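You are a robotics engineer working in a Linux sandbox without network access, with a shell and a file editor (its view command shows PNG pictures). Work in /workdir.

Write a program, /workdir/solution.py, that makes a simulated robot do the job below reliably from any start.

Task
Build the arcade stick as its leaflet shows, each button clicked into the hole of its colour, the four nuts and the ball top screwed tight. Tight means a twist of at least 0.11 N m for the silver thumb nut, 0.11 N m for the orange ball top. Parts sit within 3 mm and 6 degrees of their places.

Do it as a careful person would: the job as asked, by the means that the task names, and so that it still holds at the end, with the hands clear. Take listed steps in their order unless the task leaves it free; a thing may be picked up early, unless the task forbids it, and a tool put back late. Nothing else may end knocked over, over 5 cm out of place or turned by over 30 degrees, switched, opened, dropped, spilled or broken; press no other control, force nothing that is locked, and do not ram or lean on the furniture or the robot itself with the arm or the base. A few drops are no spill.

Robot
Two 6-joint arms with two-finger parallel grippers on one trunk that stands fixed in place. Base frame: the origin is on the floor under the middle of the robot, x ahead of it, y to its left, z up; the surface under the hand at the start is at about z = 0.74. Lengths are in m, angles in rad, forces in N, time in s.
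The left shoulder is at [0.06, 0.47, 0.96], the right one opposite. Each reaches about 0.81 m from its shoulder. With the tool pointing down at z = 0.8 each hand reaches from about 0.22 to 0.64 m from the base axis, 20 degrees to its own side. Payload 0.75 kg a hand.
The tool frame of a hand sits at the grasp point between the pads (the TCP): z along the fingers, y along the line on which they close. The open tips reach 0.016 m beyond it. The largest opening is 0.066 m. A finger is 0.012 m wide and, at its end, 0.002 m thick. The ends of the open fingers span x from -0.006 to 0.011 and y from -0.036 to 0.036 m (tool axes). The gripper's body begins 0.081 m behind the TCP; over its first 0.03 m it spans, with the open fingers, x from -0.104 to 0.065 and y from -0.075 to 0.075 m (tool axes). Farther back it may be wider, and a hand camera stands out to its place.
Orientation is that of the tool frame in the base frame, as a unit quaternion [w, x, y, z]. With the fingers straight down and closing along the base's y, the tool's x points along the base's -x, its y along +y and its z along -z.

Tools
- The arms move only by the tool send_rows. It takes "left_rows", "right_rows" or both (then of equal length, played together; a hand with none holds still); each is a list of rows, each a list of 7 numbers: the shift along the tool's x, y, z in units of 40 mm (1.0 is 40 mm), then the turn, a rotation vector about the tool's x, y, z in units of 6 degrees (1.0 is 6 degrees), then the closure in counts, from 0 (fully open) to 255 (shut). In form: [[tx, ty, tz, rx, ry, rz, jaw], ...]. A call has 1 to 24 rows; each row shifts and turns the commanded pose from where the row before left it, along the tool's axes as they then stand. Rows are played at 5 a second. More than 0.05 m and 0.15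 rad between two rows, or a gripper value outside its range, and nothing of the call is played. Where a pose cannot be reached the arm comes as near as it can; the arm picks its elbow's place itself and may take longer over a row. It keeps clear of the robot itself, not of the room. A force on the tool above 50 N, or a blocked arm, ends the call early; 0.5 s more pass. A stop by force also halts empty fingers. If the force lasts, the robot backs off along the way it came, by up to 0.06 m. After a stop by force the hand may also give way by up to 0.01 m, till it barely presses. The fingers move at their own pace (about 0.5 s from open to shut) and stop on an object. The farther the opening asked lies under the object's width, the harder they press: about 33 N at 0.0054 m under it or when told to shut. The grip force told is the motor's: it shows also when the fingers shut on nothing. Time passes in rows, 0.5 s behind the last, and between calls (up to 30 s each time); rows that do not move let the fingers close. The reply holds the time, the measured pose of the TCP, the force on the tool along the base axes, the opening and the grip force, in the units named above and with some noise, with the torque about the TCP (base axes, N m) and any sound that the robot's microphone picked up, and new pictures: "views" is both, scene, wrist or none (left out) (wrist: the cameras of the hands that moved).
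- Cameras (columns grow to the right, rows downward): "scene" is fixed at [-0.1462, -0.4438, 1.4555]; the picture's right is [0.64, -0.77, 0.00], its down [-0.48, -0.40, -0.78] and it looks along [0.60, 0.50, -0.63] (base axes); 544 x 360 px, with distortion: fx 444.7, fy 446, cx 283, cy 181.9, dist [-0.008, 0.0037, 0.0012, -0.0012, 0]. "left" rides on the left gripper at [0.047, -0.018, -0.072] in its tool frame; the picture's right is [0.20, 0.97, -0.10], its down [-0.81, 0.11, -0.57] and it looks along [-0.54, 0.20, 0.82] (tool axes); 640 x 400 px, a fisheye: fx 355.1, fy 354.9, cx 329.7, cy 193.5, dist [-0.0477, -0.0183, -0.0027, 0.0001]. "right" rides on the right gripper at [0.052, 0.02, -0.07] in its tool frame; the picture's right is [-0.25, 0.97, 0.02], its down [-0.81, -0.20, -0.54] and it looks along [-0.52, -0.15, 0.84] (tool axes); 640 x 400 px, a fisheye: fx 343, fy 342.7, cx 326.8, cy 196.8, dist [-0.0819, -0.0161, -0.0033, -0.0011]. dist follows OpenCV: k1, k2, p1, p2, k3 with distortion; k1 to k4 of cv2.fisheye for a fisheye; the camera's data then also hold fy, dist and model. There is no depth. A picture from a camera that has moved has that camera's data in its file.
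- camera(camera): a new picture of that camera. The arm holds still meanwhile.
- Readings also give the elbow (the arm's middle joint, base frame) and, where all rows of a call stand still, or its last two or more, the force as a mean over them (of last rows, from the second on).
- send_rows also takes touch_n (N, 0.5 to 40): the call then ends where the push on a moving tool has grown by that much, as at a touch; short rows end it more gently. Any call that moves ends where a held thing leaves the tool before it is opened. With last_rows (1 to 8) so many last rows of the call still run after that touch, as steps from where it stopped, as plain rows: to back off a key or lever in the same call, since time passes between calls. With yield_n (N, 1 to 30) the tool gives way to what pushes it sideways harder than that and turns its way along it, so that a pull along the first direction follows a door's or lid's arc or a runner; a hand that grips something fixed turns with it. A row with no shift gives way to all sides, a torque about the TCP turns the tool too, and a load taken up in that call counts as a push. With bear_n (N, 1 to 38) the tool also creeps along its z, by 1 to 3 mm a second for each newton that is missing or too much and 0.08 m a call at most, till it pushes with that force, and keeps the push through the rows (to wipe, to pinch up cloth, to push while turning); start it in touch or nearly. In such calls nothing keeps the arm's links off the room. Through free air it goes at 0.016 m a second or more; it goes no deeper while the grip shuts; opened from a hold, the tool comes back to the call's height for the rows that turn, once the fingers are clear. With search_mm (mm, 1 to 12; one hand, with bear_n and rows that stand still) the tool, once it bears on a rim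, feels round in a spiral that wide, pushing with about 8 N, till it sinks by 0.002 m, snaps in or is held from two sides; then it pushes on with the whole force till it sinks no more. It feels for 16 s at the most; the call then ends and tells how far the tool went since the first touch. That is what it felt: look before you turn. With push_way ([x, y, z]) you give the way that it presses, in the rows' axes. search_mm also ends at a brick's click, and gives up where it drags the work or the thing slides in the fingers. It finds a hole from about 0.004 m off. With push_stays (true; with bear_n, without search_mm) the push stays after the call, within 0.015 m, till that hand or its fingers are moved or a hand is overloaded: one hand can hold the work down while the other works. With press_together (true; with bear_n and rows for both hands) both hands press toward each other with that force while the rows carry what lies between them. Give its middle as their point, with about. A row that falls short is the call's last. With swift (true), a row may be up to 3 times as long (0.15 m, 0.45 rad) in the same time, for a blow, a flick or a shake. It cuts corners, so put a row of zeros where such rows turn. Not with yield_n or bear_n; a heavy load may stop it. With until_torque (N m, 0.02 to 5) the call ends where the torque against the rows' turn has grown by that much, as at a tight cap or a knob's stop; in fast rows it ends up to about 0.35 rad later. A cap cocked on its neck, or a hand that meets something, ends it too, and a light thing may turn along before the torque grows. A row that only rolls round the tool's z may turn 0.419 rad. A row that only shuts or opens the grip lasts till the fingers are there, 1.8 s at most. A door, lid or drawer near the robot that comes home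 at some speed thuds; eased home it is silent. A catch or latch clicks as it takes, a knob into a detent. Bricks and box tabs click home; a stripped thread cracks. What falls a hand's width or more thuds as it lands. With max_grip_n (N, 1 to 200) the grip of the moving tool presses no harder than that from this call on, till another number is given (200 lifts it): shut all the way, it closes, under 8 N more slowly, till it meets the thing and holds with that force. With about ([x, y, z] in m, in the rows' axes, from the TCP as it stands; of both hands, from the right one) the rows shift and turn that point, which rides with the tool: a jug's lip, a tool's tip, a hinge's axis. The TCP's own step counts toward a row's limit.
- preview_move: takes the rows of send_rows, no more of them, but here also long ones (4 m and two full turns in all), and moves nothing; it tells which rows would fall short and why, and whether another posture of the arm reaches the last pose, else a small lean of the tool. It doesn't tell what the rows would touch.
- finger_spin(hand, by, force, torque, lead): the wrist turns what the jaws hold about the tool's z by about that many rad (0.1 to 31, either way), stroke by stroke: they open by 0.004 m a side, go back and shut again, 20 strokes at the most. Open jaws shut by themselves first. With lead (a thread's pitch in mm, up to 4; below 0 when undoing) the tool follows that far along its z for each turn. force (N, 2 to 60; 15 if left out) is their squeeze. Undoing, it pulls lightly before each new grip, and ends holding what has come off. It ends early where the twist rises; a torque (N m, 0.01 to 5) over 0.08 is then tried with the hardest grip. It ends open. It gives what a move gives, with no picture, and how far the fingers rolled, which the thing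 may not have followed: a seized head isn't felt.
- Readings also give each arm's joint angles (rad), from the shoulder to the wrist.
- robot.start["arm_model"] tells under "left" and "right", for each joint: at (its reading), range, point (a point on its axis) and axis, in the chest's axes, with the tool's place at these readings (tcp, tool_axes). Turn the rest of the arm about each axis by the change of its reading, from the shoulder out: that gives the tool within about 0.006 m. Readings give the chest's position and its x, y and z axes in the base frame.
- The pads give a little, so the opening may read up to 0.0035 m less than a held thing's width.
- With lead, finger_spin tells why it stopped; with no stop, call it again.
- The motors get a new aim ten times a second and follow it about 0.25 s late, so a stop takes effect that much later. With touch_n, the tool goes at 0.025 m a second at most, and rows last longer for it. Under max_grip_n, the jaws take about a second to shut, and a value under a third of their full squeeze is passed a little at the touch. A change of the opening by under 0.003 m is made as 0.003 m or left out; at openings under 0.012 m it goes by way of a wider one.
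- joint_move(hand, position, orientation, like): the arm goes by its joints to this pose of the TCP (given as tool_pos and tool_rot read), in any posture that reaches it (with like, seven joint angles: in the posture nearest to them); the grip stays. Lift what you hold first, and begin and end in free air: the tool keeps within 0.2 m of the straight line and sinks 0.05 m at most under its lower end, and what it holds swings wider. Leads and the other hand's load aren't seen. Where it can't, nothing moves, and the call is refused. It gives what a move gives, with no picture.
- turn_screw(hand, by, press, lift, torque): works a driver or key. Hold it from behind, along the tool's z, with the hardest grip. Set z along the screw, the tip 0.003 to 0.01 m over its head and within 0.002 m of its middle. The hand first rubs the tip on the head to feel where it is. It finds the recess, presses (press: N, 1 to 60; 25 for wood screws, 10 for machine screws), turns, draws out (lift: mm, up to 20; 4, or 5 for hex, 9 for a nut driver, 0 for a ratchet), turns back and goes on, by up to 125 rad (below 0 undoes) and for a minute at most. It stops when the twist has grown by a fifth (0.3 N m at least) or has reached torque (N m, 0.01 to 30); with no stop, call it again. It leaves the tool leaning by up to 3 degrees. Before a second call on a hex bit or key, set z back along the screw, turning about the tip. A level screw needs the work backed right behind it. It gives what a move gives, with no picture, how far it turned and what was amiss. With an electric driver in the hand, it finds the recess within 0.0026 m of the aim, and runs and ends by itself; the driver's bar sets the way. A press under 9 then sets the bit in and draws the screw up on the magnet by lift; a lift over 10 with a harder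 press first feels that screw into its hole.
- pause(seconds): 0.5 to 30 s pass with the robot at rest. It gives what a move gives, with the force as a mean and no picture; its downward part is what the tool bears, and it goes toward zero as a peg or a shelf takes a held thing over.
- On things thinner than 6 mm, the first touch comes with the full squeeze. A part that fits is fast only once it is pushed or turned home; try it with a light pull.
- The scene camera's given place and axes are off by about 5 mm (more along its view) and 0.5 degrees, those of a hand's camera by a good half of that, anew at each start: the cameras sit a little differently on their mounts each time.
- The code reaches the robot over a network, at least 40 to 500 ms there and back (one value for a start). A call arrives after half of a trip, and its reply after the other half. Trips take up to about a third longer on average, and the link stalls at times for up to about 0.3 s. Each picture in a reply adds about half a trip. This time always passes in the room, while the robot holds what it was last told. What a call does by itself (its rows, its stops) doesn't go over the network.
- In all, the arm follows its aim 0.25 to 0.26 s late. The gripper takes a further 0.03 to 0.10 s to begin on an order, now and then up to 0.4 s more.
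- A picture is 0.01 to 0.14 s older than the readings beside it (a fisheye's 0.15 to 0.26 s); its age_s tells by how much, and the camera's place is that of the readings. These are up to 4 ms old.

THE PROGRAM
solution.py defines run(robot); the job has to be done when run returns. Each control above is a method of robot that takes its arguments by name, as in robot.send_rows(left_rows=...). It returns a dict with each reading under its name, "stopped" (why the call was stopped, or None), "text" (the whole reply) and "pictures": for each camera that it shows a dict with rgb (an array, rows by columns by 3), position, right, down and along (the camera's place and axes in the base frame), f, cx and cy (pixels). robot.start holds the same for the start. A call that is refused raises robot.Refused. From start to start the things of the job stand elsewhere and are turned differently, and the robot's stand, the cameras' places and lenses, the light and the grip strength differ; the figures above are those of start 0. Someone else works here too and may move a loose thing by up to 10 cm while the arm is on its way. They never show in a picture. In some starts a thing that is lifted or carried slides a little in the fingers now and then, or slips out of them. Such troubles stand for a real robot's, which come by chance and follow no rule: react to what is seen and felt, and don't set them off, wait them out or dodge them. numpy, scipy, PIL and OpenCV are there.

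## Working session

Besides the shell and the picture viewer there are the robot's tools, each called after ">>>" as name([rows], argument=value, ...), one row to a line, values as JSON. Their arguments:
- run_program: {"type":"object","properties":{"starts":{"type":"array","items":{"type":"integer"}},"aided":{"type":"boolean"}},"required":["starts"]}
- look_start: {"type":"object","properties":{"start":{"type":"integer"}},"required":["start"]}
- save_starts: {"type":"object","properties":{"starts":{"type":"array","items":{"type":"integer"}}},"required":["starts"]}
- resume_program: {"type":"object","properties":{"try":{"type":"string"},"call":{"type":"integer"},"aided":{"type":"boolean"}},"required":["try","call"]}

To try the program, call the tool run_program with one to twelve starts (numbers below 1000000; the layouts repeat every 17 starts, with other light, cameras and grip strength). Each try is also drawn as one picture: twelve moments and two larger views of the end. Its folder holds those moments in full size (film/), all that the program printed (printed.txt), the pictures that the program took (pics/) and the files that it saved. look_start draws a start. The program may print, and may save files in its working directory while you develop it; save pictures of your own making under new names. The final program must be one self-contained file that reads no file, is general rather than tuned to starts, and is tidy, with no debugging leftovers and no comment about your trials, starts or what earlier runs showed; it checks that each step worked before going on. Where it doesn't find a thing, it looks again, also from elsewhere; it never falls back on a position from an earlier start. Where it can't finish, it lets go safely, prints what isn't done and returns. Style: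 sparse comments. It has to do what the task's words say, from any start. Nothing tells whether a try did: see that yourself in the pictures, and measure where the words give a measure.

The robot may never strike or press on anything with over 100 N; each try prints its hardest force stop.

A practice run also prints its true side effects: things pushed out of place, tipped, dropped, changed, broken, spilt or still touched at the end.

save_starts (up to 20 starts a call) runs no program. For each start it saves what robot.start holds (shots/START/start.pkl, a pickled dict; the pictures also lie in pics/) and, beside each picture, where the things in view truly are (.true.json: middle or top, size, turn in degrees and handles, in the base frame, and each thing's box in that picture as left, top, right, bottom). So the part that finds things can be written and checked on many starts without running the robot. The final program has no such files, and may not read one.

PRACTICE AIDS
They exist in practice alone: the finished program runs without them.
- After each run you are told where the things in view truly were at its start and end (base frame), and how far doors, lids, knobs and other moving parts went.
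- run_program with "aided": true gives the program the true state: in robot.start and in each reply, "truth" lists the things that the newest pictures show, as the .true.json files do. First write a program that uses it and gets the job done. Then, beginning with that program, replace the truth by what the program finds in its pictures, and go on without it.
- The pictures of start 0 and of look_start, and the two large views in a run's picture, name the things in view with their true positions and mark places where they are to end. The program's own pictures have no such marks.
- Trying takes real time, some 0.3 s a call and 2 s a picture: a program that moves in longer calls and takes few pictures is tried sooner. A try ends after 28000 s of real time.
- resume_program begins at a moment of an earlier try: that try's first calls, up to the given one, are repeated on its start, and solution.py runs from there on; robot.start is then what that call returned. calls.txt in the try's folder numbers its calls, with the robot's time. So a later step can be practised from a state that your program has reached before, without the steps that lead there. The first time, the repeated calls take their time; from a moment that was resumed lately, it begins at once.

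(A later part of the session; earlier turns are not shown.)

```bash
cd /workdir && cat src/a_base.py src/e_parts.py src/b_shapes.py
```

```text
"""Assembles the arcade stick in the order of its leaflet, guided by the two hand cameras."""
import copy
import functools
import itertools
import time

import cv2
import numpy as np
from scipy import ndimage
from scipy.spatial.transform import Rotation

MM = 1e-3
DEG = np.pi / 180
EX, EY, UP = np.eye(3)
FLAT = EX + EY


def vec(*values):
    return np.array(values, float)


def first(items):
    return items[0]


def norm(v):
    return np.linalg.norm(v, axis=-1)


def unit(v):
    return v / (norm(v)[..., None] + 1e-12)


def turn(v):
    return cv2.Rodrigues(np.asarray(v, float))[0]


def turn_of(matrix):
    return Rotation.from_matrix(matrix).as_rotvec()


def turn_onto(a, b):
    axis = np.cross(a, b)
    return turn(unit(axis) * np.arctan2(norm(axis), a @ b))


def wrap(angle, period=2 * np.pi):
    return (angle + period / 2) % period - period / 2


def heading(v):
    return np.arctan2(v[..., 1], v[..., 0])


class Pose:
    def __init__(self, p=(0, 0, 0), R=None):
        self.p = np.array(p, float)
        self.R = np.eye(3) if R is None else R

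    def __call__(self, points):
        return np.asarray(points) @ self.R.T + self.p

    def __matmul__(self, other):
        return Pose(self(other.p), self.R @ other.R)

    def __add__(self, shift):
        return Pose(self.p + shift, self.R)

    def __sub__(self, shift):
        return Pose(self.p - shift, self.R)

    @property
    def inv(self):
        return Pose(-self.p @ self.R, self.R.T)

    @property
    def axis(self):
        return self.R[..., 2]

    @property
    def yaw(self):
        return heading(self.R[:, 0])

    @property
    def tilt(self):
        return np.arccos(np.clip(self.R[..., 2, 2], -1, 1))

    def turned(self, R, about=None):
        about = self.p if about is None else about
        return Pose(about + R @ (self.p - about), R @ self.R)

    def toward(self, other, share):
        return Pose(self.p + share * (other.p - self.p), turn(share * turn_of(other.R @ self.R.T)) @ self.R)


def flat_pose(p, yaw=0.0):
    return Pose(p, turn(UP * yaw))


# Sizes in mm at full scale. The case's x runs from the lever to the buttons, its y toward the white button.
RIM, FLOOR, FEET, PLATE, STUD_TOP, MAT = 43, 3, 2, 3, 56.5, 8
SEAT, PINS, PIN_BED = (-72, 0), (36, 0), 8
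STUDS = [(x, y) for y in (-65, 65) for x in (-110, 110)]
HOLES = ([(colour, (x, y - row)) for colour, x, y in (("red", -20, 10), ("yellow", 16, 22), ("green", 52, 22),
                                                      ("blue", 88, 18)) for row in (0, 38)] + [("white", (34, 60))])
COLLAR_TOP, SHOULDER, SHAFT_TOP = 38.5, 73, 83
PARTS = {"board": 1, "lever": 1, "ball": 1, "red": 2, "yellow": 2, "green": 2, "blue": 2,
         "washer": 1, "white": 1, "sleeve": 1, "nut": 4}
BUTTONS = ("red", "yellow", "green", "blue", "white")
SCREWED = ("nut", "ball")
TOPPLED_TILTS = dict(dict.fromkeys(BUTTONS, (84, 180)), nut=(90, 180), sleeve=(90,))
TINTS = {"red": vec(1, -0.6, -0.4), "yellow": vec(0.6, 0.4, -1.4), "green": vec(-0.7, 1, -0.6),
         "blue": vec(-0.5, -0.5, 1), "ball": vec(1, -0.2, -0.8)}
RING_CHANNEL = {"red": EX, "yellow": EX, "green": vec(-0.4, 1, 0), "blue": vec(-0.2, 0, 1), "white": DARKER}


def case_shape(size):
    inside = wall_edges((-122.4, 122.4), (-77.4, 77.4), (FLOOR, RIM), 10, -1)
    lines = [wall_edges((-125, 125), (-80, 80), (0, RIM), 14), inside[inside[:, 0, 2] < RIM / 2]]
    lines += [square_edges((x - 4, x + 4), (-14, 14), PIN_BED, LIGHTER, 3.4) for x in (PINS[0] - 33, PINS[0] + 33)]
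    for rib in (vec(26.6, 28.4), vec(-28.4, -26.6)):
        for xs, ys in ((SEAT[0] + rib, (-18, 18)), (SEAT[0] + vec(-18, 18), rib)):
            walls = wall_edges(xs, ys, (FLOOR, 13), 6)
            lines += [walls[walls[:, 0, 2] < 8], square_edges(xs, ys, 13, LIGHTER, 6)]
    return Shape(size, [box((-125, 125), (-80, 80), (0, RIM))], lines, vec(-1.5, 1.5, 0), 90, well=(125, 80, RIM))


def panel_shape(size):
    lines = [straight_edge(a, b, -UP, 24) for a, b in list(sides((-125, 125), (-38, 80), PLATE))[1:]]
    lines += [straight_edge((125, y - 9.6, PLATE), (-125, y + 9.6, PLATE), EX, 24) for y in (-47.85, -54.45)]
    lines += [round_edge(12, PLATE, vec(-0.3, 0.3, 0.7), SEAT), round_edge(28.1, PLATE, EX, SEAT, 48)]
    lines += [round_edge(3, PLATE, DARKER, stud, 12) for stud in STUDS[2:]]
    for colour, place in HOLES:
        lines.append(round_edge(12 if colour == "white" else 15, PLATE, RING_CHANNEL[colour], place, 20))
        if colour != "white":
            lines.append(round_edge(17.8, PLATE, UP if colour in ("red", "yellow") else EX, place, 20))
    return Shape(size, [box((-125, 125), (-80, 80), (0, PLATE))], lines)


def board_shape(size):
    plugs = ((8, 15), (-15, -8))
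    lines = [round_edge(2.5, 1.6, EX, (x, 0), 16) for x in (-33, 33)]
    for ys in plugs:
        lines += [square_edges((-22, 22), ys, 11.5, LIGHTER, 3.4)]
        lines += [straight_edge(a, b, vec(0.6, -1, 0), int(norm(b - a) / 3.4), unit(np.cross(b - a, UP)))
                  for a, b in sides((-22, 22), ys, 1.6)]
    blocks = [box((-22, 22), ys, (1.6, 11.5)) for ys in plugs]
    return Shape(size, [box((-40, 40), (-18, 18), (0, 1.6))] + blocks, lines, OTHER, blinds=blocks)


def lever_shape(size):
    solids = [box((-26, 26), (-26, 26), (0, 33.5)), lathe((4.5, 33.5), (4.5, SHOULDER)),
              lathe((3, SHOULDER), (3, SHAFT_TOP))]
    return Shape(size, solids, [round_edge(9, COLLAR_TOP, LIGHTER, count=12), wall_edges((-26, 26), (-26, 26), (0, 33), 5),
                                square_edges((-26, 26), (-26, 26), 33.5, OTHER, 2.5)])


def button_shape(size, radius, tint):
    solids = [lathe((radius, 20.3), (radius, 21.6), (radius - 1.2, 23)), lathe((radius - 2.6, 0), (radius - 2.6, 20.3)),
              lathe((radius - 4.5, 23), (radius - 4.5, 26), (radius / 3, 28))]
    return Shape(size, solids, outline=OTHER, tint=tint)


def tube_shape(size, radius, height, bore, contrast):
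    lines = [round_edge(bore, z, contrast, count=20, facing=facing) for z, facing in ((height, UP), (0, -UP))]
    return Shape(size, [lathe((radius, 0), (radius, height))], lines, contrast)


def nut_shape(size):
    lines = [round_edge(2.6, 14, DARKER, count=20), round_edge(2.6, 0, DARKER, count=20, facing=-UP),
             round_edge(9.35, 14, OTHER, count=40), round_edge(6.5, 0, OTHER, count=28, facing=-UP)]
    return Shape(size, [lathe((9.35, 5), (9.35, 14)), lathe((6.5, 0), (6.5, 5))], lines, OTHER)


def part_shapes(scale):
    size = scale * MM
    sphere = lathe(*[(17.1 * np.sin(a), 17 - 17.1 * np.cos(a)) for a in np.linspace(0.1, 3.1, 20)])
    shapes = {colour: button_shape(size, 13.5 if colour == "white" else 16.5, TINTS.get(colour)) for colour, _ in HOLES}
    return dict(shapes, case=case_shape(size), panel=panel_shape(size), board=board_shape(size),
                lever=lever_shape(size), ball=Shape(size, [sphere], outline=OTHER, tint=TINTS["ball"]),
                sleeve=tube_shape(size, 6.5, 32, 5, DARKER), washer=tube_shape(size, 18, 2, 7.5, OTHER), nut=nut_shape(size))


class Thing:
    def __init__(self, kind, pose, shapes):
        self.kind, self.pose, self.shapes = kind, pose, shapes
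        self.name = kind + " button" * (kind in BUTTONS)
        self.seat, self.turned, self.pressed, self.clicked = None, 0.0, 0, False

    @property
    def shape(self):
        return self.shapes[self.kind]

    @property
    def solids(self):
        return [self.pose(solid) for solid in self.shape.solids]

    @property
    def middle(self):
        return self.pose(self.shape.middle)

    @property
    def foot(self):
        return self.middle * FLAT + UP * np.vstack(self.solids)[:, 2].min()

    @property
    def toppled(self):
        return self.pose.tilt > 0.5

    @property
    def squared(self):
        """The pose stood plumb or, for a part on its side, rolled until its y is level."""
        if np.sin(self.pose.tilt) < 0.5:
            plumb, pivot = (-UP, 0.7) if self.toppled else (UP, 1.5)
            return self.pose.turned(turn_onto(self.pose.axis, plumb), self.pose(pivot * self.shape.middle))
        across, level = self.pose.R[:, 1], unit(np.cross(UP, self.pose.axis))
        return self.pose.turned(turn_onto(across, level if level @ across > 0 else -level))


LENS_LIMIT = 1.08
GAMMA = 2.2
DARKER, LIGHTER, OTHER = vec(1, 1, 1) / 3, -vec(1, 1, 1) / 3, vec(0, 0, 0)


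def ring(radius, z, centre=(0, 0), count=48):
    a = np.arange(count) * 2 * np.pi / count
    return np.c_[centre[0] + radius * np.cos(a), centre[1] + radius * np.sin(a), np.full(count, z)]


def lathe(*profile, centre=(0, 0)):
    return np.vstack([ring(radius, z, centre) for radius, z in profile])


def box(xs, ys, zs):
    return np.array(list(itertools.product(xs, ys, zs)), float)


def edge_rows(points, tangent, contrast, facing):
    """One row per edge point: place, direction, the colour change to its right, and the face that shows it."""
    return np.stack(np.broadcast_arrays(points, tangent, contrast, facing), 1)


def round_edge(radius, z, contrast, centre=(0, 0), count=32, facing=UP):
    points = ring(radius, z, centre, count)
    return edge_rows(points, np.cross(facing, points - vec(*centre, z)), contrast, facing)


def straight_edge(a, b, contrast, count, facing=0 * UP):
    a, b = vec(*a), vec(*b)
    share = (np.arange(count) + 1) / (count + 1)
    return edge_rows(a + share[:, None] * (b - a), b - a, contrast, facing)


def sides(xs, ys, z):
    corners = np.array([(xs[0], ys[0], z), (xs[1], ys[0], z), (xs[1], ys[1], z), (xs[0], ys[1], z)], float)
    return zip(corners, np.roll(corners, -1, 0))


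def square_edges(xs, ys, z, contrast, pitch):
    return np.vstack([straight_edge(a, b, contrast, int(norm(b - a) / pitch)) for a, b in sides(xs, ys, z)])


def wall_edges(xs, ys, zs, pitch, outward=1):
    """The lower and upper edges of a box's upright faces, which are darker than what lies flat."""
    rows = []
    for a, b in sides(xs, ys, zs[0]):
        a, b = (a, b)[::outward]
        facing, rise, count = unit(np.cross(b - a, UP)), UP * (zs[1] - zs[0]), int(norm(b - a) / pitch)
        rows += [straight_edge(a, b, DARKER, count, facing), straight_edge(b + rise, a + rise, DARKER, count, facing)]
    return np.vstack(rows)


class Shape:
    """The edges by which a thing is seen: its lines and the outline of its convex solids."""

    def __init__(self, size, solids=(), lines=(), outline=None, count=60, tint=None, well=None, blinds=()):
        self.solids = [s * size for s in solids]
        self.blinds = [np.array([b.min(0) + 0.1, b.max(0) - 0.1]) * size for b in blinds]
        self.lines = np.vstack([np.zeros((0, 4, 3)), *lines]) * vec(size, 1, 1, 1)[:, None]
        self.outline, self.count, self.tint = outline, count, tint
        points = np.vstack(self.solids or [self.lines[:, 0]])
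        self.radius, self.height = norm(points[:, :2]).max(), points[:, 2].max()
        self.middle, self.span = UP * self.height / 2, max(self.radius, self.height / 2) + 8 * MM
        self.well = None if well is None else vec(*well) * size

    def edges(self, eye):
        points, facing = self.lines[:, 0], self.lines[:, 3]
        sight = unit(eye - points)
        shown = (sight * facing).sum(1) >= 0.2 * norm(facing)
        if self.well is not None:
            at_rim = points + sight * (self.well[2] - points[:, 2:]) / np.maximum(sight[:, 2:], 0.01)
            shown &= (abs(at_rim) < self.well - 2 * MM)[:, :2].all(1) | (abs(points) > self.well - 0.1 * MM).any(1)
        for corners in self.blinds:
            passage = (corners[:, None] - points) / (sight + 1e-9)
            shown &= np.maximum(passage.min(0).max(1), 0) > passage.max(0).min(1)
        rows = self.lines[shown]
        if self.outline is not None:
            rows = np.vstack([rows, self.silhouette(eye)])
        return rows[:, 0], rows[:, 1], rows[:, 2]

    def silhouette(self, eye):
        axes = turn_onto(UP, unit(eye - self.solids[0].mean(0)))
        hulls = []
        for solid in self.solids:
            c = (solid - eye) @ axes
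            flat = c[:, :2] / np.maximum(-c[:, 2:], 1e-3)
            order = cv2.convexHull(flat.astype(np.float32), returnPoints=False).ravel()
            order = np.r_[order, order[0]]
            hulls.append((solid[order], flat[order]))
        spacing = max(norm(np.diff(corner, axis=0)).sum() for corner, _ in hulls) / self.count
        points, tangents = [], []
        for corner, flat in hulls:
            side = np.diff(corner, axis=0)
            arc = np.r_[0, np.cumsum(norm(np.cross(side, unit(corner[1:] - eye))) + 1e-9)]
            at = np.arange(spacing / 2, arc[-1], spacing)
            k = np.searchsorted(arc, at) - 1
            p = corner[k] + side[k] * ((at - arc[k]) / np.diff(arc)[k])[:, None]
            c = (p - eye) @ axes
            xy = c[:, :2] / np.maximum(-c[:, 2:], 1e-3)
            shown = np.ones(len(p), bool)
            for _, other in hulls:
                if other is not flat:
                    d, rel = np.diff(other, axis=0), xy[:, None] - other[:-1]
                    shown &= (d[:, 0] * rel[..., 1] - d[:, 1] * rel[..., 0] < 0).any(1)
            points.append(p[shown])
            tangents.append(side[k][shown])
        return edge_rows(np.vstack(points), np.vstack(tangents), self.outline, 0 * UP)

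    def strength(self, profile, contrast):
        change = profile[:, 4:] - profile[:, :-4]
        if self.tint is not None:
            like = (profile / (profile.sum(-1, keepdims=True) + 30)) @ self.tint
            drop = ndimage.uniform_filter1d(like[:, :-4] - like[:, 4:], 5, axis=1)
            return np.sqrt(norm(change) * 300 * np.maximum(drop, 0))
        signed = (change * contrast[:, None]).sum(-1)
        return np.where(contrast.any(1)[:, None], signed, norm(change) / 1.7)
```

```bash
cd /workdir && cat src/c_view.py && cat dev/full.py dev/harness.py dev/ed.py && cat dev/lib.py
```

```text
class View:
    """A hand camera's picture with the best estimate of where it was taken."""

    def __init__(self, picture, arm, joints):
        self.rgb = cv2.GaussianBlur(np.float32(picture["rgb"] * arm.gain) ** GAMMA, (0, 0), 0.7) ** (1 / GAMMA)
        self.focal = vec(picture["f"], picture["fy"])
        self.centre = vec(picture["cx"], picture["cy"])
        self.dist = np.r_[np.asarray(picture["dist"])[3::-1], 1.0]
        self.arm, self.joints, self.play = arm, joints, np.zeros(6)
        self.pose = self.tool = self.opening = None
        self.free, self.floor = np.ones(self.rgb.shape[:2], np.uint8), 0.0

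    def project(self, points):
        c = (np.asarray(points) - self.pose.p) @ self.pose.R
        r = np.hypot(c[..., 0], c[..., 1]) + 1e-12
        angle = np.arctan2(r, c[..., 2])
        bent = np.where(angle < LENS_LIMIT, angle * np.polyval(self.dist, angle ** 2), angle + 1)
        return c[..., :2] * (bent / r)[..., None] * self.focal + self.centre

    def ray(self, pixels):
        d = (np.asarray(pixels) - self.centre) / self.focal
        table = np.linspace(0, 1.25, 250)
        angle = np.interp(norm(d), table * np.polyval(self.dist, table ** 2), table)[..., None]
        return np.concatenate([unit(d) * np.sin(angle), np.cos(angle)], -1) @ self.pose.R.T

    def at_height(self, pixels, z):
        d = self.ray(pixels)
        return self.pose.p + d * ((z - self.pose.p[2]) / np.minimum(d[..., 2:], -1e-3))

    def cover(self, solids, grow=0):
        """Which pixels these convex solids cover."""
        mask = np.zeros(self.rgb.shape[:2], np.uint8)
        for solid in solids:
            c = (solid - self.pose.p) @ turn_onto(UP, unit(solid.mean(0) - self.pose.p))
            flat = (c[:, :2] / np.maximum(c[:, 2:], 1e-3)).astype(np.float32)
            corner = solid[cv2.convexHull(flat, returnPoints=False).ravel()]
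            share = np.linspace(0, 1, 12 if len(corner) < 12 else 2)[:, None]
            rim = corner[:, None] + share * (np.roll(corner, -1, 0) - corner)[:, None]
            cv2.fillPoly(mask, [(self.project(rim.reshape(-1, 3)) * 8).astype(np.int32)], 1, shift=3)
        return cv2.dilate(mask, np.ones((2 * grow + 1,) * 2)) > 0

    def without(self, solids, grow=1, below=0.0):
        view = copy.copy(self)
        view.free, view.floor = self.free * ~self.cover(solids, grow), max(self.floor, below)
        return view

    def mask_fingers(self):
        rows, columns = np.indices(self.rgb.shape[:2])
        radius = np.hypot(columns - self.centre[0], rows - self.centre[1])
        fingers = self.cover([self.tool(solid) for solid in finger_solids(self.opening)], 1)
        self.free = ((radius < 0.47 * self.rgb.shape[1]) & ~fingers).astype(np.uint8)

    def sample(self, points):
        return self.pixels(self.project(points))

    def pixels(self, uv):
        uv = np.float32(uv)
        return (cv2.remap(self.rgb, uv, None, cv2.INTER_LINEAR, borderMode=cv2.BORDER_REPLICATE),
                cv2.remap(self.free, uv, None, cv2.INTER_NEAREST) > 0)

    def edges(self, shape, pose):
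        edges = shape.edges(pose.inv(self.pose.p))
        heights = pose(edges[0])[:, 2]
        return [part[heights >= min(self.floor, heights.max())] for part in edges]

    def agreement(self, shape, pose, shifts, width):
        """How many of the shape's edge points show an edge, for each shift of its pose."""
        eye, middle = self.pose.p, pose(shape.middle)
        local, tangent, contrast = (part[::2] for part in self.edges(shape, pose))
        across = unit(np.cross(pose(local) - eye, tangent @ pose.R.T)) * width
        slide = (self.project(middle + shifts) - self.project(middle))[:, None]
        (inner, free), (outer, also) = (self.pixels(self.project(pose(local) + way * across) + slide) for way in (-1, 1))
        change = outer - inner
        strength = np.where(contrast.any(1), (change * contrast).sum(-1), norm(change) / 1.7).clip(0)
        return np.where(free & also, strength / (strength + 25), 0.25).mean(1)

    def marks(self, shape, pose, reach):
        """Finds the shape's edges within reach pixels; each is a plane through the camera."""
        eye = self.pose.p
        local, tangent, contrast = self.edges(shape, pose)
        points, tangent = pose(local), tangent @ pose.R.T
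        pixel = norm(points - eye)[:, None] / self.focal[0]
        across = unit(np.cross(points - eye, tangent)) * pixel
        along = unit(np.cross(across, points - eye)) * pixel
        steps = np.arange(-reach - 2, reach + 2.01, 0.5)
        line = points[:, None] + across[:, None] * steps[:, None]
        profile, free = self.sample(line)
        profile = (profile + self.sample(line + 1.3 * along[:, None])[0]
                   + self.sample(line - 1.3 * along[:, None])[0]) / 3
        free = ndimage.minimum_filter1d(free, 7, axis=1)[:, 2:-2]
        steps = steps[2:-2]
        strength = shape.strength(profile, contrast) * free
        peak = np.zeros(strength.shape, bool)
        peak[:, 1:-1] = ((strength[:, 1:-1] >= strength[:, :-2]) & (strength[:, 1:-1] > strength[:, 2:])
                         & free[:, :-2] & free[:, 2:])
        best = np.argmax(strength * peak * np.exp(-0.5 * (steps / reach) ** 2), 1).clip(1, len(steps) - 2)
        index = np.arange(len(best))
        height = (strength * peak)[index, best]
        # The lens blurs light, not pixel values, so the edge's exact place is taken from linear brightness.
        way = np.where(contrast.any(1)[:, None], contrast, profile[index, best + 4] - profile[index, best])
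        light = (profile ** GAMMA * way[:, None]).sum(-1)
        rise = light[:, 4:] - light[:, :-4]
        best = np.argmax(rise * (abs(np.arange(len(steps)) - best[:, None]) <= 2), 1).clip(1, len(steps) - 2)
        low, top, high = (rise[index, best + k] for k in (-1, 0, 1))
        offset = steps[best] + 0.25 * np.clip((high - low) / np.maximum(2 * top - low - high, 1e-6), -1, 1)
        seen = free[:, len(steps) // 2]
        weight = np.minimum(height / np.clip(4 + 0.2 * profile[index, best + 2].mean(-1), 10, 20), 1)
        found = seen & (weight > 0.3)
        normal = unit(np.cross(points + across * offset[:, None] - eye, tangent)) @ self.pose.R
        return Marks(self, local[found], normal[found], weight[found], seen.sum(), len(seen))


class Marks:
    def __init__(self, view, local, normal, weight, seen, total):
        self.view, self.local, self.normal, self.weight = view, local, normal, weight
        self.seen, self.total = seen, total

    def residual(self, pose):
        """Edge errors in pixels, the edge points and the errors' gradients at them."""
        points = pose(self.local)
        sight = points - self.view.pose.p
        slope = self.normal @ self.view.pose.R.T * (self.view.focal[0] / norm(sight))[:, None]
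        return (slope * sight).sum(1), points, slope


class Fit:
    """Moves a shape until its edges lie on those of the pictures; slack bounds each shift and turn."""

    def __init__(self, views, shape, pose, slack, reaches=(10, 6, 3, 2), frame=None):
        frame = Pose(pose(shape.middle)) if frame is None else frame
        pivot, axes = pose.inv(frame.p), frame.R
        # After the pose come the edges' swell and, among several pictures, each one's own small shift.
        prior = 1 / np.r_[slack, 0.15, [(0.6 if len(views) > 1 else 0.001) * MM] * 3 * len(views)] ** 2
        moved = np.zeros(len(prior))
        self.pose, self.support, self.share, self.marks = pose, 0.0, 0.0, []
        for reach in reaches:
            marks = [view.marks(shape, pose, reach) for view in views]
            sure = np.concatenate([[]] + [m.weight for m in marks])
            if len(sure) < 6:
                return
            source = np.repeat(np.eye(len(views)), [len(m.weight) for m in marks], axis=0)
            for _ in range(4):
                error, points, slope = (np.concatenate(x) for x in zip(*(m.residual(pose) for m in marks)))
                J = np.c_[slope @ axes, np.cross(points - pose(pivot), slope) @ axes, np.ones(len(error)),
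                          (source[:, :, None] * slope[:, None]).reshape(len(error), -1)]
                error += J[:, 6:] @ moved[6:]
                weight = sure / (1 + (error / (0.3 * reach)) ** 2) * 6 / (1 + len(sure) / 100)
                H = (J.T * weight) @ J + np.diag(prior)
                step = -np.linalg.solve(H, (J.T * weight) @ error + prior * moved)
                moved += step
                pose = pose.turned(turn(axes @ step[3:6]), pose(pivot)) + axes @ step[:3]
        seen = sum(m.seen for m in marks)
        self.pose, self.marks = pose, marks
        self.support = float((sure * np.exp(-(error + J @ step) ** 2)).sum() / seen)
        self.share = seen / sum(m.total for m in marks)
        self.doubt = np.sqrt(np.diag(np.linalg.inv(H)))[:6]


def scan(views, shape, poses, shifts, width):
    """Each pose at its best shift, the most promising first."""
    scores = [sum(view.agreement(shape, pose, shifts, width) for view in views) for pose in poses]
    ranked = sorted(zip(scores, poses), key=lambda item: -item[0].max())
    return [pose + shifts[score.argmax()] for score, pose in ranked]
def run(robot):
    import traceback
    job=begin(robot,STATE)
    try: job.build()
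    except Trouble as e: log('GIVING UP',e)
    except Exception: log('CRASH',traceback.format_exc()); return
    job.retire(); log('END',[s.kind for st in job.stages for s in st if not s.done],round(time.time()-T0))


import pickle, time, sys
np.set_printoptions(precision=2, suppress=True, linewidth=200)
class Tap:
    def __init__(s, robot):
        s.robot, s.start, s.Refused, s.n = robot, robot.start, robot.Refused, 0
        s.f = open('calls.pkl', 'wb'); s.dump('start', {}, robot.start); s.last = robot.start
    def dump(s, name, kw, r):
        r = dict(r); r['pictures'] = {k: dict(p, rgb=cv2.imencode('.png', np.asarray(p['rgb']), [16, 1])[1]) for k, p in (r.get('pictures') or {}).items()}
        pickle.dump((name, kw, r), s.f); s.f.flush()
    def __getattr__(s, name):
        if name.startswith('__'): raise AttributeError(name)
        def f(**kw):
            s.n += 1
            try: r = getattr(s.robot, name)(**kw)
            except s.Refused as e: s.dump(name, kw, {'refused': str(e)}); raise
            s.dump(name, kw, r)
            if 'clock' in r: s.last = r
            if name != 'camera' and extra(r) not in ('', 'Done.'): log('      >>', name, extra(r)[:400])
            return r
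        return f
    def __reduce__(s): return (dict, ())
def extra(r):
    return ' | '.join(l for l in r['text'].split('\n') if not l.startswith(('clock', 'left_', 'right_', 'chest', 'stops so far', 'hardest press', 'left joints', 'right joints')))
TAP = None; NOTE = [0]; T0 = time.time()
def log(*a):
    a = [round(float(x), 3) if isinstance(x, (float, np.floating)) else x for x in a]
    with open('log.txt', 'a') as f: print(f"{TAP.n}@{TAP.last['clock']:.0f}", *a, file=f)
def note(tag, view, thing, fit, *more):
    NOTE[0] += 1; s = 2
    im = cv2.resize(view.rgb.clip(0, 255).astype(np.uint8), None, fx=s, fy=s, interpolation=cv2.INTER_CUBIC)
    cs, _ = cv2.findContours(cv2.resize(view.free, None, fx=s, fy=s, interpolation=0), cv2.RETR_LIST, cv2.CHAIN_APPROX_SIMPLE); cv2.drawContours(im, cs, -1, (120, 120, 255), 1)
    for u in (view.project(fit.pose(thing.shape.edges(fit.pose.inv(view.pose.p))[0])) + .5) * s - .5: cv2.circle(im, tuple((u * 16).astype(int).tolist()), 28, (255, 0, 255), -1, cv2.LINE_AA, 4)
    cv2.putText(im, f'{NOTE[0]} {tag} {thing.kind} {fit.support:.2f}', (10, 40), 0, 1.2, (255, 255, 0), 2)
    with open('notes.pkl', 'ab') as f: pickle.dump((NOTE[0], TAP.n, tag, thing.kind, (thing.pose.p, thing.pose.R), (fit.pose.p, fit.pose.R), (view.pose.p, view.pose.R), np.packbits(view.free)), f)
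    cv2.imwrite(f'n{NOTE[0]:03d}.jpg', im[..., ::-1], [1, 80])
    log(f'   #{NOTE[0]}', tag, thing.kind, f'{fit.support:.2f}/{fit.share:.2f}', (fit.pose(thing.shape.middle) - thing.middle) / MM, (turn_of(fit.pose.R @ thing.pose.R.T) / DEG).round(1), *more)
def begin(robot, state=None):
    global TAP
    TAP = Tap(robot)
    if state is None: return Job(TAP)
    import base64, zlib
    TAP.n, NOTE[0], job = Unp(io.BytesIO(zlib.decompress(base64.b64decode(state)))).load()
    for a in job.arms: a.robot = TAP
    job.world.resize(1)
    return job
import io
class Pk(pickle.Pickler):
    def persistent_id(s, o): return o.__name__ if isinstance(o, type) and o.__module__ == Pose.__module__ else None
class Unp(pickle.Unpickler):
    def persistent_load(s, n): return globals()[n]
def setback(job, e):
    import traceback
    log('SETBACK', e if isinstance(e, Trouble) else traceback.format_exc())
def checkpoint(job):
    for a in job.arms: a.last_view = copy.copy(a.last_view); a.last_view.rgb = np.zeros_like(a.last_view.rgb)
    keep, job.world.first_views = job.world.first_views, []
    with open(f'state{TAP.n}.pkl', 'wb') as f: Pk(f).dump((TAP.n, NOTE[0], job))
    job.world.first_views = keep
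    log('CHECKPOINT', round(time.time() - T0))
STATE = None
def get(job, t, p, rest=0):
    W = job.world; seat = Pose(vec(*p) * W.size)
    for a in job.arms:
        if a.load is t:
            n = SYMMETRY.get(t.kind, 24); y = (W.case.pose.inv @ t.pose).yaw
            return a, getattr(job, 'seat', flat_pose(seat.p, y - wrap(y, 2 * np.pi / n)))
    a, job.seat = job.fetch(t, seat + rest * W.size * UP); job.seat = job.seat - rest * W.size * UP; checkpoint(job); return a, job.seat
def tr(name,z=.765):
    if 'truth' not in TAP.last: return ''
    r=TAP.camera(camera='scene'); return [(t['centre'],t['yaw'],t['tilt'],t['foot_top_z'][0]) for t in r['truth'] if any(n in t['name'] for n in name.split()) and t['centre'][2]>z]
import glob,re
def path(k): return glob.glob(f'/workdir/src/{k}_*.py')[0] if len(k)==1 else '/workdir/'+k
def sub(k,a,b,n=1):
    p=path(k); s=open(p).read(); assert s.count(a)>=1,('missing',a); assert n==0 or s.count(a)==n,('many',a,s.count(a)); open(p,'w').write(s.replace(a,b))
def span(s,name):
    m=list(re.finditer(r'^( *)(@.*\n *)?(def|class) '+name+r'\b',s,re.M)); assert len(m)==1,(name,len(m)); m=m[0]
    e=re.compile(r'\n+ {0,%d}\S'%len(m.group(1))).search(s,m.end())
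    return m.start(),(e.start()+1 if e else len(s))
def put(k,name,text):
    "replace a def/class by text"
    p=path(k); s=open(p).read(); a,b=span(s,name); text=text.strip('\n')
    open(p,'w').write(s[:a]+text+'\n'+s[b:] if text else s[:a].rstrip('\n')+'\n'+s[b:])
def after(k,name,text):
    p=path(k); s=open(p).read(); a,b=span(s,name); text=text.strip('\n')
    open(p,'w').write(s[:b]+('\n' if text[0]==' ' else '\n\n')+text+'\n'+s[b:])
import glob,pickle,os,sys,time
DEBUG=True
_d=os.path.dirname(os.path.abspath(__file__))
for _f in sorted(glob.glob(_d+'/../src/[a-y]_*.py')): exec(compile(open(_f).read(),_f,'exec'))
from mont import mont
np.set_printoptions(precision=2,suppress=True,linewidth=200)
def q2R(q): return Rotation.from_quat([q[1],q[2],q[3],q[0]]).as_matrix()
def told(p): return Pose(p['position'],Rotation.from_matrix(np.array([p['right'],p['down'],p['along']]).T).as_matrix())
def draw(v,items,s=2,crop=None):
    im=cv2.resize(v.rgb.clip(0,255).astype(np.uint8),None,fx=s,fy=s,interpolation=cv2.INTER_CUBIC)
    cs,_=cv2.findContours(cv2.resize(v.free,None,fx=s,fy=s,interpolation=0),cv2.RETR_LIST,cv2.CHAIN_APPROX_SIMPLE); cv2.drawContours(im,cs,-1,(120,120,255),1)
    for sh,pose in items:
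        X=sh if isinstance(sh,np.ndarray) else sh.edges(pose.inv(v.pose.p))[0]
        for u in (v.project(pose(X))+.5)*s-.5: cv2.circle(im,tuple((u*16).astype(int).tolist()),16,(255,0,255),-1,cv2.LINE_AA,4)
    if crop is not None:
        c=(v.project(crop[0])*s).astype(int); h=int(crop[1]*s); im=cv2.getRectSubPix(im,(2*h,2*h),(float(c[0]),float(c[1])))
    return im
def survey(run,tags=None):
    S,L=pickle.load(open(glob.glob(f'/workdir/runs/{run}/log.pkl')[0],'rb')); V=[]; A={}
    for h in('right','left'):
        a=A[h]=Linkage(S,h); vs=[]
        for l in L:
            if l['h']==h and l['r']['pictures'] and l['r'][h+'_width']>.06: v=a.view(l['r']['pictures'][h],l['r'][h+'_width']); v.tag=l['tag']; vs.append(v)
        a.find_mount(vs)
        for v in vs: a.settle(v); v.mask_fingers()
        V+=vs
    return S,A,V
def calls(run):
    f=open(glob.glob(f'/workdir/runs/{run}*/calls.pkl')[0],'rb'); L=[]
    while True:
        try: L.append(pickle.load(f))
        except Exception: return L
def pic(p): return dict(p,rgb=cv2.imdecode(p['rgb'],1))
def note(tag,view,thing,fit,*more): print(tag,thing.kind,f'{fit.support:.2f}/{fit.share:.2f}',(fit.pose(thing.shape.middle)-thing.middle)/MM,(turn_of(fit.pose.R@thing.pose.R.T)/DEG).round(1),*more)
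log=print
class Unp(pickle.Unpickler):
    def persistent_load(s,n): return globals()[n]
def state(run,n): return Unp(open(glob.glob(f'/workdir/runs/{run}*/state{n}.pkl')[0],'rb')).load()[2]
def view_at(job,C,i,off=0):
    n,kw,r=C[i-off]; side=kw['camera']; a=job.arms[side=='right']
    w=[c[2][side+'_width'] for c in C[:i-off+1] if side+'_width' in c[2]][-1]
    v=a.view(pic(r['pictures'][side]),w); v.mask_fingers(); return v
def show(ims,n=2,f='a'):
    ims=list(ims)
    while len(ims)%n: ims.append(ims[0]*0)
    cv2.imwrite(f'/workdir/v/{f}.png',np.vstack([np.hstack(ims[i:i+n]) for i in range(0,len(ims),n)])[...,::-1])
def notes(run):
    f=open(glob.glob(f'/workdir/runs/{run}*/notes.pkl')[0],'rb'); L={}
    while True:
        try: x=pickle.load(f); L[x[0]]=x
        except Exception: return L
def noted(job,C,N,off=0):
    k,i,tag,kind,p0,p1,vp,free=N; v=view_at(job,C,i,off); v.free=np.unpackbits(free).reshape(v.free.shape); return v,kind,Pose(*p0),Pose(*p1)
def aims(C):
    "per call: side, aim, q, wrench"
    A={s:Arm(type('R',(),dict(start=dict(C[0][2],pictures={k:pic(p) for k,p in C[0][2]['pictures'].items()}))),s) for s in('left','right')}; P={}; out={}
    for i,(n,kw,r) in enumerate(C):
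        if n=='joint_move': s=kw['hand']; P[s]=Pose(kw['position'],q2R(kw['orientation']))
        elif n=='send_rows':
            s='left' if 'left_rows' in kw else 'right'
            for row in kw[s+'_rows']: P[s]=P[s]@Pose(np.array(row[:3])*.04,turn(np.array(row[3:6])*6*DEG))
        else: continue
        if 'refused' in r: continue
        a=A[s]; out[i]=(a,a.inverse(P[s]),a.inverse(a.told_tool(r)),np.r_[r[s+'_force'],r[s+'_moment']])
    return out
def tour_views(job,C,end):
    "views of the look-around that ended at call end"
    idx=[i for i in range(end-45,end+1) if C[i][0]=='camera'][-20:]
    return [view_at(job,C,i) for i in idx]
def last_state(run,n):
    job=state(run,max(s for s in(int(f.split('state')[1][:-4]) for f in glob.glob(f'/workdir/runs/{run}*/state*.pkl')) if s<=n)); job.world.resize(1); return job
def first_state(run):
    n=min(int(f.split('state')[1][:-4]) for f in glob.glob(f'/workdir/runs/{run}*/state*.pkl')); job=state(run,n); job.world.resize(1); return n,job
def with_first(job,run,C):
    n,j0=first_state(run); W=job.world
    W.first_views=[view_at(j0,C,i) for i in range(n+1) if C[i][0]=='camera']; W.first_places=[(t.kind,t.middle) for t in j0.world.things]; return job
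```

```bash
cd /workdir && cat dev/lg.sh dev/sb.sh dev/n.py dev/ins.py; ls runs | tail -20; for r in 038_122 038_124 038_132 038_133; do python3 dev/ins.py $r; done
```

```text
#!/bin/bash
# lg.sh run from to [extra grep -v pattern]
f=$(ls -d /workdir/runs/${1/_/_start}*|head -1)/log.txt
awk -F@ -v a=${2:-0} -v b=${3:-99999} '$1+0>=a && $1+0<=b' $f | grep -v "CHECKP\|hardest press\|[se] stops so far\|swing\|${4:-zzzz}" | sed 's/  */ /g; s/\[ /[/g; s/ \]/]/g; s/\(\.[0-9][0-9]\)[0-9]*/\1/g' | cut -c1-${W:-170}
#!/bin/bash
# sb.sh run before after [from to]: context of each setback
f=$(ls -d /workdir/runs/${1/_/_start}*|head -1)/log.txt
awk -F@ -v a=${4:-0} -v b=${5:-99999} '$1+0>=a && $1+0<=b' $f | grep -v "CHECKP\|>> send_rows stopped\| rej \|review" | uniq | grep -B${2:-5} -A${3:-2} SETBACK | sed 's/np.float64//g; s/  */ /g; s/\[ /[/g; s/ \]/]/g; s/\(\.[0-9][0-9]\)[0-9]*/\1/g; s/\.0,/,/g' | cut -c1-${W:-120}
import sys,glob,cv2,numpy as np
ims=[]
for a in sys.argv[1:]:
    if '_' in a: d=glob.glob('/workdir/runs/'+a.replace('_','_start')+'*')[0]; continue
    ims.append(cv2.imread(f'{d}/n{int(a):03d}.jpg'))
n=1 if len(ims)==1 else 2 if len(ims)<=4 else 3; f={1:.8,2:.5,3:.4}[n]
ims=[cv2.resize(i,None,fx=f,fy=f,interpolation=3) for i in ims]
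while len(ims)%n: ims.append(ims[0]*0)
cv2.imwrite('/workdir/v/a.png',np.vstack([np.hstack(ims[i:i+n]) for i in range(0,len(ims),n)]))
import sys,re,glob
for a in sys.argv[1:]:
    out=''
    for l in open(glob.glob('/workdir/runs/'+a.replace('_','_start')+'*')[0]+'/log.txt'):
        w=l.split()
        num=lambda i=0:','.join(f'{float(x):.1f}' for x in re.findall(r'\[([^\]]*)\]',l)[i].replace(',',' ').split())
        if len(w)<2: continue
        if w[1]=='LEG' and w[5]=='True': out+=f'\n{w[0]} {w[2]} {w[3][0]}{w[4]}'; last=None
        elif w[1]=='at':
            s=num()
            if s!=last: out+=' '+s
            last=s
        elif len(w)>2 and w[2]=='work': out+=f' W{w[1]}({num()})'
    print(out)
027_start114
028_start114
029_start114
030_start114
031_start114
032_start114
033_start114
034_start119
034_start121
035_start119
036_start116
036_start128
037_start120
037_start130
037_start135
037_start145
038_start122
038_start124
038_start132
038_start133

61@122 board l24 W#7(-0.1,-0.3,0.1) -3.1,1.4,0.1 0.1,0.5,-2.2 0.0,0.1,-8.7 W#8(-0.0,-0.5,0.0)
84@160 lever l40 W#13(-0.4,0.9,0.5) -0.1,-0.3,4.3 -0.5,0.5,0.5 1.1,-0.4,-2.5 0.8,1.2,-9.6 W#14(0.5,-0.5,-0.2) W#15(-0.0,0.2,-0.6)
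150@288 panel l0 0.0,0.7,4.3 -0.7,1.2,-4.8 0.4,-0.3,-11.8
167@316 nut l32 W#24(0.0,-0.4,0.4) 0.4,0.7,3.8 1.4,0.4,-0.9 -1.2,0.8,-5.5 -1.1,0.8,-5.5 W#25(2.2,-0.1,0.2)
286@556 nut l8
289@563 nut l8 W#30(0.6,-0.2,-0.3) -1.0,0.0,0.0 0.2,-0.2,-0.3 -0.2,0.4,-3.3 -0.1,0.6,-5.7 W#31(0.6,-0.5,-0.4)
366@737 nut l8 W#35(-0.1,-0.1,0.4) -0.1,0.0,3.5 0.4,-0.3,-0.9 -1.0,1.1,-5.8 -1.1,1.2,-5.7 W#36(1.6,-1.4,0.4)
430@868 nut l-56 W#40(0.2,-1.1,0.0) -0.9,-0.2,3.2 -1.8,0.5,-3.3 -0.7,0.1,-3.3
515@1040 nut l46 W#47(-0.1,0.0,0.3) -0.3,-1.0,4.4 -0.8,1.3,-2.6 -0.7,0.8,-5.8 W#48(0.7,-0.7,-0.2)
568@1156 red l8 W#52(-0.0,0.0,-0.1) -0.7,0.4,1.7 -0.1,-0.3,-2.5 0.3,0.2,-9.2
607@1223 red l0 W#59(0.1,-0.1,-0.0) 0.2,0.2,4.1 -0.7,0.8,-1.7 -0.4,0.8,-7.3 -0.6,0.5,-9.6
630@1268 yellow l8 W#63(-0.1,0.1,0.1) -0.5,-0.3,3.5 -0.5,0.1,-2.1 -0.4,0.5,-9.0
670@1333 yellow l0 W#70(-0.1,-0.0,0.1) -0.2,0.2,2.2 -0.1,0.2,-3.7 -0.4,0.5,-10.5
695@1376 green l24 W#74(-0.2,0.2,-0.1) 0.6,-0.5,4.7 0.1,0.1,-2.4 -0.1,-0.6,-8.4
731@1438 green l8 W#81(0.2,-0.0,-0.1) -1.7,0.8,1.7 -0.3,0.0,-2.3 -0.1,-0.1,-9.6
756@1482 blue l24 W#85(-0.2,0.1,0.2) -1.1,-0.7,1.3 -0.3,-0.7,-2.0 -0.1,0.6,-5.3 -0.3,0.5,-11.4
779@1520 blue r46 W#89(0.1,0.5,1.2) -1.1,1.4,2.3 -1.1,0.6,0.3 2.4,-0.1,1.5 0.8,1.0,5.3 0.2,0.5,0.8 -3.0,-1.3,-4.0 -2.6,-0.9,-10.4
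830@1627 white l16 W#96(-0.2,-0.4,-1.4) -2.1,-0.5,2.7 0.3,0.3,-1.2 0.4,0.0,-3.2 1.4,0.2,-5.3
857@1676 sleeve l0 W#100(-0.1,-0.2,-0.3) 0.9,-3.1,10.5 1.2,-3.3,10.4 -1.5,-1.3,10.4 0.7,-2.8,10.5 1.0,-3.0,10.3 -0.0,-1.5,10.3 W#102(0.4,0.1,-0.0) 0.5,0.7,3.3 1.2,0.3,1.4 -2.7,1.3,-8.2 0.7,-0.4,-14.3 W#103(0.0,-0.5,-0.0)
888@1732 washer l0 W#107(-0.1,0.5,0.0) -1.1,1.9,2.2 0.5,-0.1,1.1 -0.3,-1.1,0.9 0.5,1.6,2.5 1.7,0.5,0.9 -2.2,-0.2,-5.3 0.0,-0.2,-19.7 W#108(0.1,-0.1,-0.1)
912@1775 ball l0 W#113(0.1,-0.2,0.2) -0.3,0.0,3.7 -0.3,0.4,0.1 -1.7,1.2,-4.1 -1.5,1.2,-4.1

61@120 board l8 W#7(-0.4,0.0,0.7) -1.3,-0.6,2.7 0.4,0.8,-1.8 0.0,0.9,-4.6 0.4,-0.3,-9.2 W#8(-0.0,-0.2,0.0)
86@165 lever l40 W#13(0.3,0.1,-0.8) -0.3,0.4,2.7 0.0,0.2,-3.0 0.1,0.4,-9.5 W#14(-0.2,-0.3,0.4)
104@197 panel l0 0.8,-0.4,4.3 -0.4,0.3,-2.9 0.2,0.6,-12.4
121@226 nut l32 W#23(-0.2,0.3,0.1) -2.0,2.1,-0.6 1.9,0.5,-0.6 -1.1,0.1,-4.1 -0.5,0.2,-5.5 W#24(-0.3,-0.5,-0.0)
244@480 nut l8 W#28(-0.9,0.9,-0.6) -0.2,-1.1,4.2 0.1,-1.2,-1.1 0.7,1.0,-5.8 0.6,1.0,-5.8 W#29(-0.2,-1.1,0.8)
310@621 nut l0 W#33(-0.0,0.5,0.1) 0.2,-0.9,3.8 -0.8,0.4,0.3 -0.1,0.8,-0.3 -0.2,-0.2,4.6 -0.2,-0.9,0.2 -0.1,1.6,-4.6 -0.1,1.5,-4.7 W#34(-0.5,-0.9,-0.4)
385@774 nut l0 W#38(-0.1,-0.1,-0.3) -0.4,-0.2,4.4 0.2,-0.4,-1.1 0.4,1.3,-4.4 0.8,0.8,-5.0 W#39(-0.6,-0.3,0.5)
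444@900 red l0 W#43(-0.3,-0.1,-0.0) -0.5,0.5,3.9 -0.4,0.4,-2.9 -0.7,0.6,-9.2
484@970 red l0 W#50(-0.4,-0.2,0.0) 0.3,-0.6,3.9 -0.3,0.2,-2.2 -0.5,0.6,-10.5
505@1007 yellow l8 W#54(-0.0,0.1,-0.2) -0.3,-0.2,-0.1 -0.7,-0.4,-1.3 0.6,2.4,0.3 0.1,-1.1,5.7 -0.3,0.1,-2.1 -0.1,0.3,-9.8
547@1077 yellow l0 W#61(0.1,-0.1,0.1) -0.5,1.2,2.9 0.1,1.3,-1.1 -0.9,1.3,-5.4 -0.2,0.6,-10.3
572@1124 green r32 W#65(-0.2,-1.5,0.3) -0.5,0.6,-1.6 -0.4,-0.9,-0.8 -1.4,0.3,3.6 0.1,0.0,7.1 -1.3,-0.8,-1.4 -0.8,-0.5,-5.5 -0.5,-1.2,-6.5
602@1191 green r32 W#69(-0.3,-0.1,-0.4) -0.3,-0.1,3.5 0.1,1.3,-2.0 -1.5,-0.4,-3.4 0.0,0.8,-2.1 -2.5,-1.7,-5.9
629@1253 blue l16 W#73(0.2,1.7,0.1) 0.6,0.6,3.1 1.3,-0.9,0.7 -1.1,0.7,0.3 -0.1,0.4,3.7 -0.0,-0.1,-1.8 -0.1,0.2,-5.2 0.3,-0.1,-7.0
659@1305 blue r24 W#77(0.1,-1.4,-0.3) -1.5,-2.2,0.1 -0.1,1.0,1.2 -0.2,-0.7,-2.1 -0.3,-0.1,-10.8
700@1382 white l16 W#84(0.1,1.0,0.1) 0.6,-0.4,3.4 0.3,0.2,0.3 -2.4,-0.1,-1.2 1.8,-3.7,-1.7 1.0,-2.8,-2.0 -1.6,0.8,-2.1 0.5,0.4,-2.6 1.7,-1.5,-2.6 1.0,-1.2,-2.3 W#86(-0.0,0.5,0.2) -1.3,1.8,-0.3 0.8,0.4,-1.8 1.4,-0.7,-4.3 1.5,-0.4,-9.2
741@1465 sleeve l8 W#90(-0.3,-0.2,-0.4) 1.1,-2.4,9.7 2.5,-3.4,9.3 0.6,-1.9,9.3 0.6,-0.7,4.9 0.6,0.2,-1.6 0.1,0.2,-3.7 0.4,1.0,-14.4 W#91(0.3,0.1,-0.4)
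767@1509 washer l0 W#95(-0.0,-0.2,0.2) 0.2,0.6,3.3 -0.3,0.8,-1.3 -1.8,0.9,-6.5 -1.6,1.6,-22.1 W#96(0.0,0.1,-0.1)
787@1546 ball l0 W#101(0.2,0.3,0.2) -0.1,-1.3,5.9 0.9,-1.4,0.4 -0.3,1.3,-4.0 0.3,1.0,-4.1 W#102(-1.5,-1.3,-0.3)

45@85 board r24 W#4(0.2,0.1,-0.2) -1.8,-1.1,-1.2 0.1,0.1,0.4 2.0,1.2,-0.2 0.3,0.7,4.2 1.1,0.1,-0.4 -2.0,-0.8,-5.3 -0.7,-0.4,-8.9 W#5(-0.5,0.7,-0.0)
69@144 lever r40 W#10(0.1,-0.5,0.1) -0.9,1.1,0.6 -0.6,-0.3,-1.4 1.7,-0.1,1.7 -0.7,0.2,2.2 -0.6,-0.0,-1.9 -0.3,0.7,-2.1 0.1,0.8,-8.5 W#11(-0.4,-0.2,-0.1) W#12(-0.1,-0.1,-0.0) W#13(0.1,0.0,0.5) W#15(0.0,0.1,-0.0) W#16(0.0,-0.0,-0.1) W#17(0.1,0.0,0.6) W#18(0.1,0.1,-0.1) W#19(0.0,-0.0,0.2) W#20(0.3,-0.1,0.6) W#21(0.1,0.2,-0.1) W#22(-0.1,-0.1,0.0)

59@113 board l24
110@207 board r32 W#8(-0.0,-0.1,0.3) -0.1,-1.2,-0.1 -0.3,-1.0,-1.7 -0.3,0.3,-3.1 0.2,-0.5,-9.2 W#9(-0.2,0.8,0.2)
144@274 lever l0 W#17(0.2,-0.1,-0.6) -1.3,-0.2,3.5 0.3,-1.1,-1.4 0.5,-1.2,-4.6 0.6,-1.2,-9.2 W#18(0.6,-0.6,0.8)
164@314 panel l0 0.8,0.8,3.9 -0.6,0.7,-3.9 0.1,-0.0,-12.4
181@342 nut l32 W#27(0.2,0.1,0.1) -1.0,1.6,1.4 -0.7,-0.1,-2.8 -0.0,-0.0,-4.8 W#28(3.9,2.6,-0.1)
325@615 nut l8 W#32(1.2,0.5,-0.4) -0.8,-0.0,2.1 0.3,-0.1,1.0 -2.9,3.0,-0.6 -0.1,-1.3,4.9 0.1,-0.6,-2.0 0.1,-0.3,-4.6 W#33(0.2,0.5,0.3)
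443@861 nut l0 W#37(-0.2,-0.1,-0.1) 0.6,0.0,4.9 2.4,-1.6,3.7 -0.7,0.7,3.9 -0.1,0.8,3.8 1.2,-0.7,3.9 2.5,-0.9,3.7 W#39(-0.1,-0.2,0.0) 0.1,0.7,3.4 0.0,-0.0,-2.0 0.2,-0.3,-4.0 W#40(1.6,-1.1,-0.2)
531@1026 nut l8 W#44(0.7,0.7,-0.4) -0.4,-0.2,3.1 0.5,0.0,-0.8 -0.1,-0.5,-1.9 0.3,-0.9,-4.3 W#45(0.2,1.7,0.4)
622@1204 red l0 W#52(-0.3,0.0,0.0) 0.5,0.2,3.1 -0.1,0.3,-2.3 -0.2,0.2,-9.5
646@1248 red r40 W#56(0.0,-0.5,-0.4) -3.2,2.6,2.2 -0.1,-0.4,-1.7 -0.6,-1.1,-4.6 -0.7,-0.6,-10.1
687@1339 yellow l8 W#63(0.2,0.2,0.6) 0.1,-1.2,2.7 -0.2,0.2,-1.8 -0.4,0.4,-5.2 -0.1,0.3,-10.1
710@1383 yellow r32 W#67(-0.3,-0.2,-0.4) -2.4,0.4,0.8 -0.6,0.1,-1.8 -0.1,-0.9,-6.4 -0.5,-0.4,-10.8
736@1442 green l16 W#71(0.4,0.2,0.3) -0.2,-0.6,4.9 -0.3,-0.1,-1.4 0.2,-0.5,-4.6 0.2,-0.4,-9.4
757@1483 green r-24 W#75(-1.2,-0.3,-0.4) -1.2,-1.4,2.2 -0.1,-0.7,-3.1 -0.5,-0.4,-10.8
784@1540 blue l16 W#79(1.0,0.3,0.7) -0.4,0.1,3.1 0.1,-0.1,-0.8 -0.6,-0.5,-5.2 -0.2,0.4,-8.8
807@1586 blue l8 W#83(-0.3,0.0,0.0) -2.1,0.8,3.4 0.4,-0.0,-2.5 0.1,0.0,-10.1
829@1621 white l24 W#87(0.2,0.1,-0.2) -1.1,0.1,1.1 0.0,-0.1,-1.2 1.1,-0.9,-3.7 0.8,-0.6,-8.4
853@1664 sleeve l0 W#91(-0.4,-0.1,-0.1) -0.4,-0.5,4.0 -0.3,-0.1,-3.0 -1.0,0.3,-17.1 W#92(0.3,0.1,0.0)
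872@1690 washer l0 W#96(-0.1,0.1,-0.1) -0.5,0.6,2.6 -0.2,-0.5,-2.8 -0.5,0.1,-21.0 W#97(0.0,0.1,0.0)
891@1721 ball l0 W#102(0.2,-0.2,0.2) -0.3,-0.1,3.2 -0.7,0.5,-3.3 -0.4,-0.4,-4.4 W#103(-1.0,1.2,0.1)
```

```bash
cd /workdir && W=150 dev/lg.sh 038_132 60 140 | head -50; python3 dev/n.py 038_132 5 10 11 12 13 14
```

```text
60@127 at [1.99 1.18 -0.17]
63@131 at [0.33 0.73 4.25]
64@133 at [1.11 0.12 -0.4]
65@138 at [-1.99 -0.82 -5.28]
66@140 at [-0.7 -0.4 -8.92]
66@140 at [-0.7 -0.4 -8.92]
69@144 #5 work case 0.62/0.61 [-0.45 0.65 -0.04] [-0.1 0. 0.]
69@144 #6 inspect board 0.78/1.00 [0.2 -0.28 0.45] [0.3 0.7 0.4]
69@144 LEG lever right 40 True [648.72 -129.12 745.07] [557.21 57.22 750.09] 8.38
71@149 #7 refind lever 0.81/0.89 [-0.02 0.4 -0.35] [-0.2 -0.2 0.1] 0.81
77@159 gripped lever 7.0 8.40 [2.39 -0.04 1.75]
78@160 rose [-0.65 0.12 16.43]
80@162 #8 hold lever 0.73/0.89 [-0.61 -0.17 0.4] [-0.1 0. 0.1] 0.73 0.74
82@166 #9 hold lever 0.59/0.89 [-0.35 -0.63 -1.] [0.1 0.1 2.4] 0.58 0.64
82@166 #10 work case 0.59/0.49 [0.09 -0.47 0.09] [-0. -0.1 -0.3]
85@172 at [-0.87 1.07 0.61]
86@174 at [-0.62 -0.31 -1.41]
87@179 at [1.74 -0.12 1.7]
90@183 at [-0.65 0.16 2.25]
91@185 at [-0.57 -0.02 -1.86]
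92@190 at [-0.3 0.71 -2.1]
93@192 at [0.09 0.82 -8.49]
93@192 at [0.09 0.82 -8.49]
96@197 #11 work case 0.38/0.22 [-0.4 -0.18 -0.1] [-0.1 -0. 0.3]
96@197 SETBACK the case is not where it was
```

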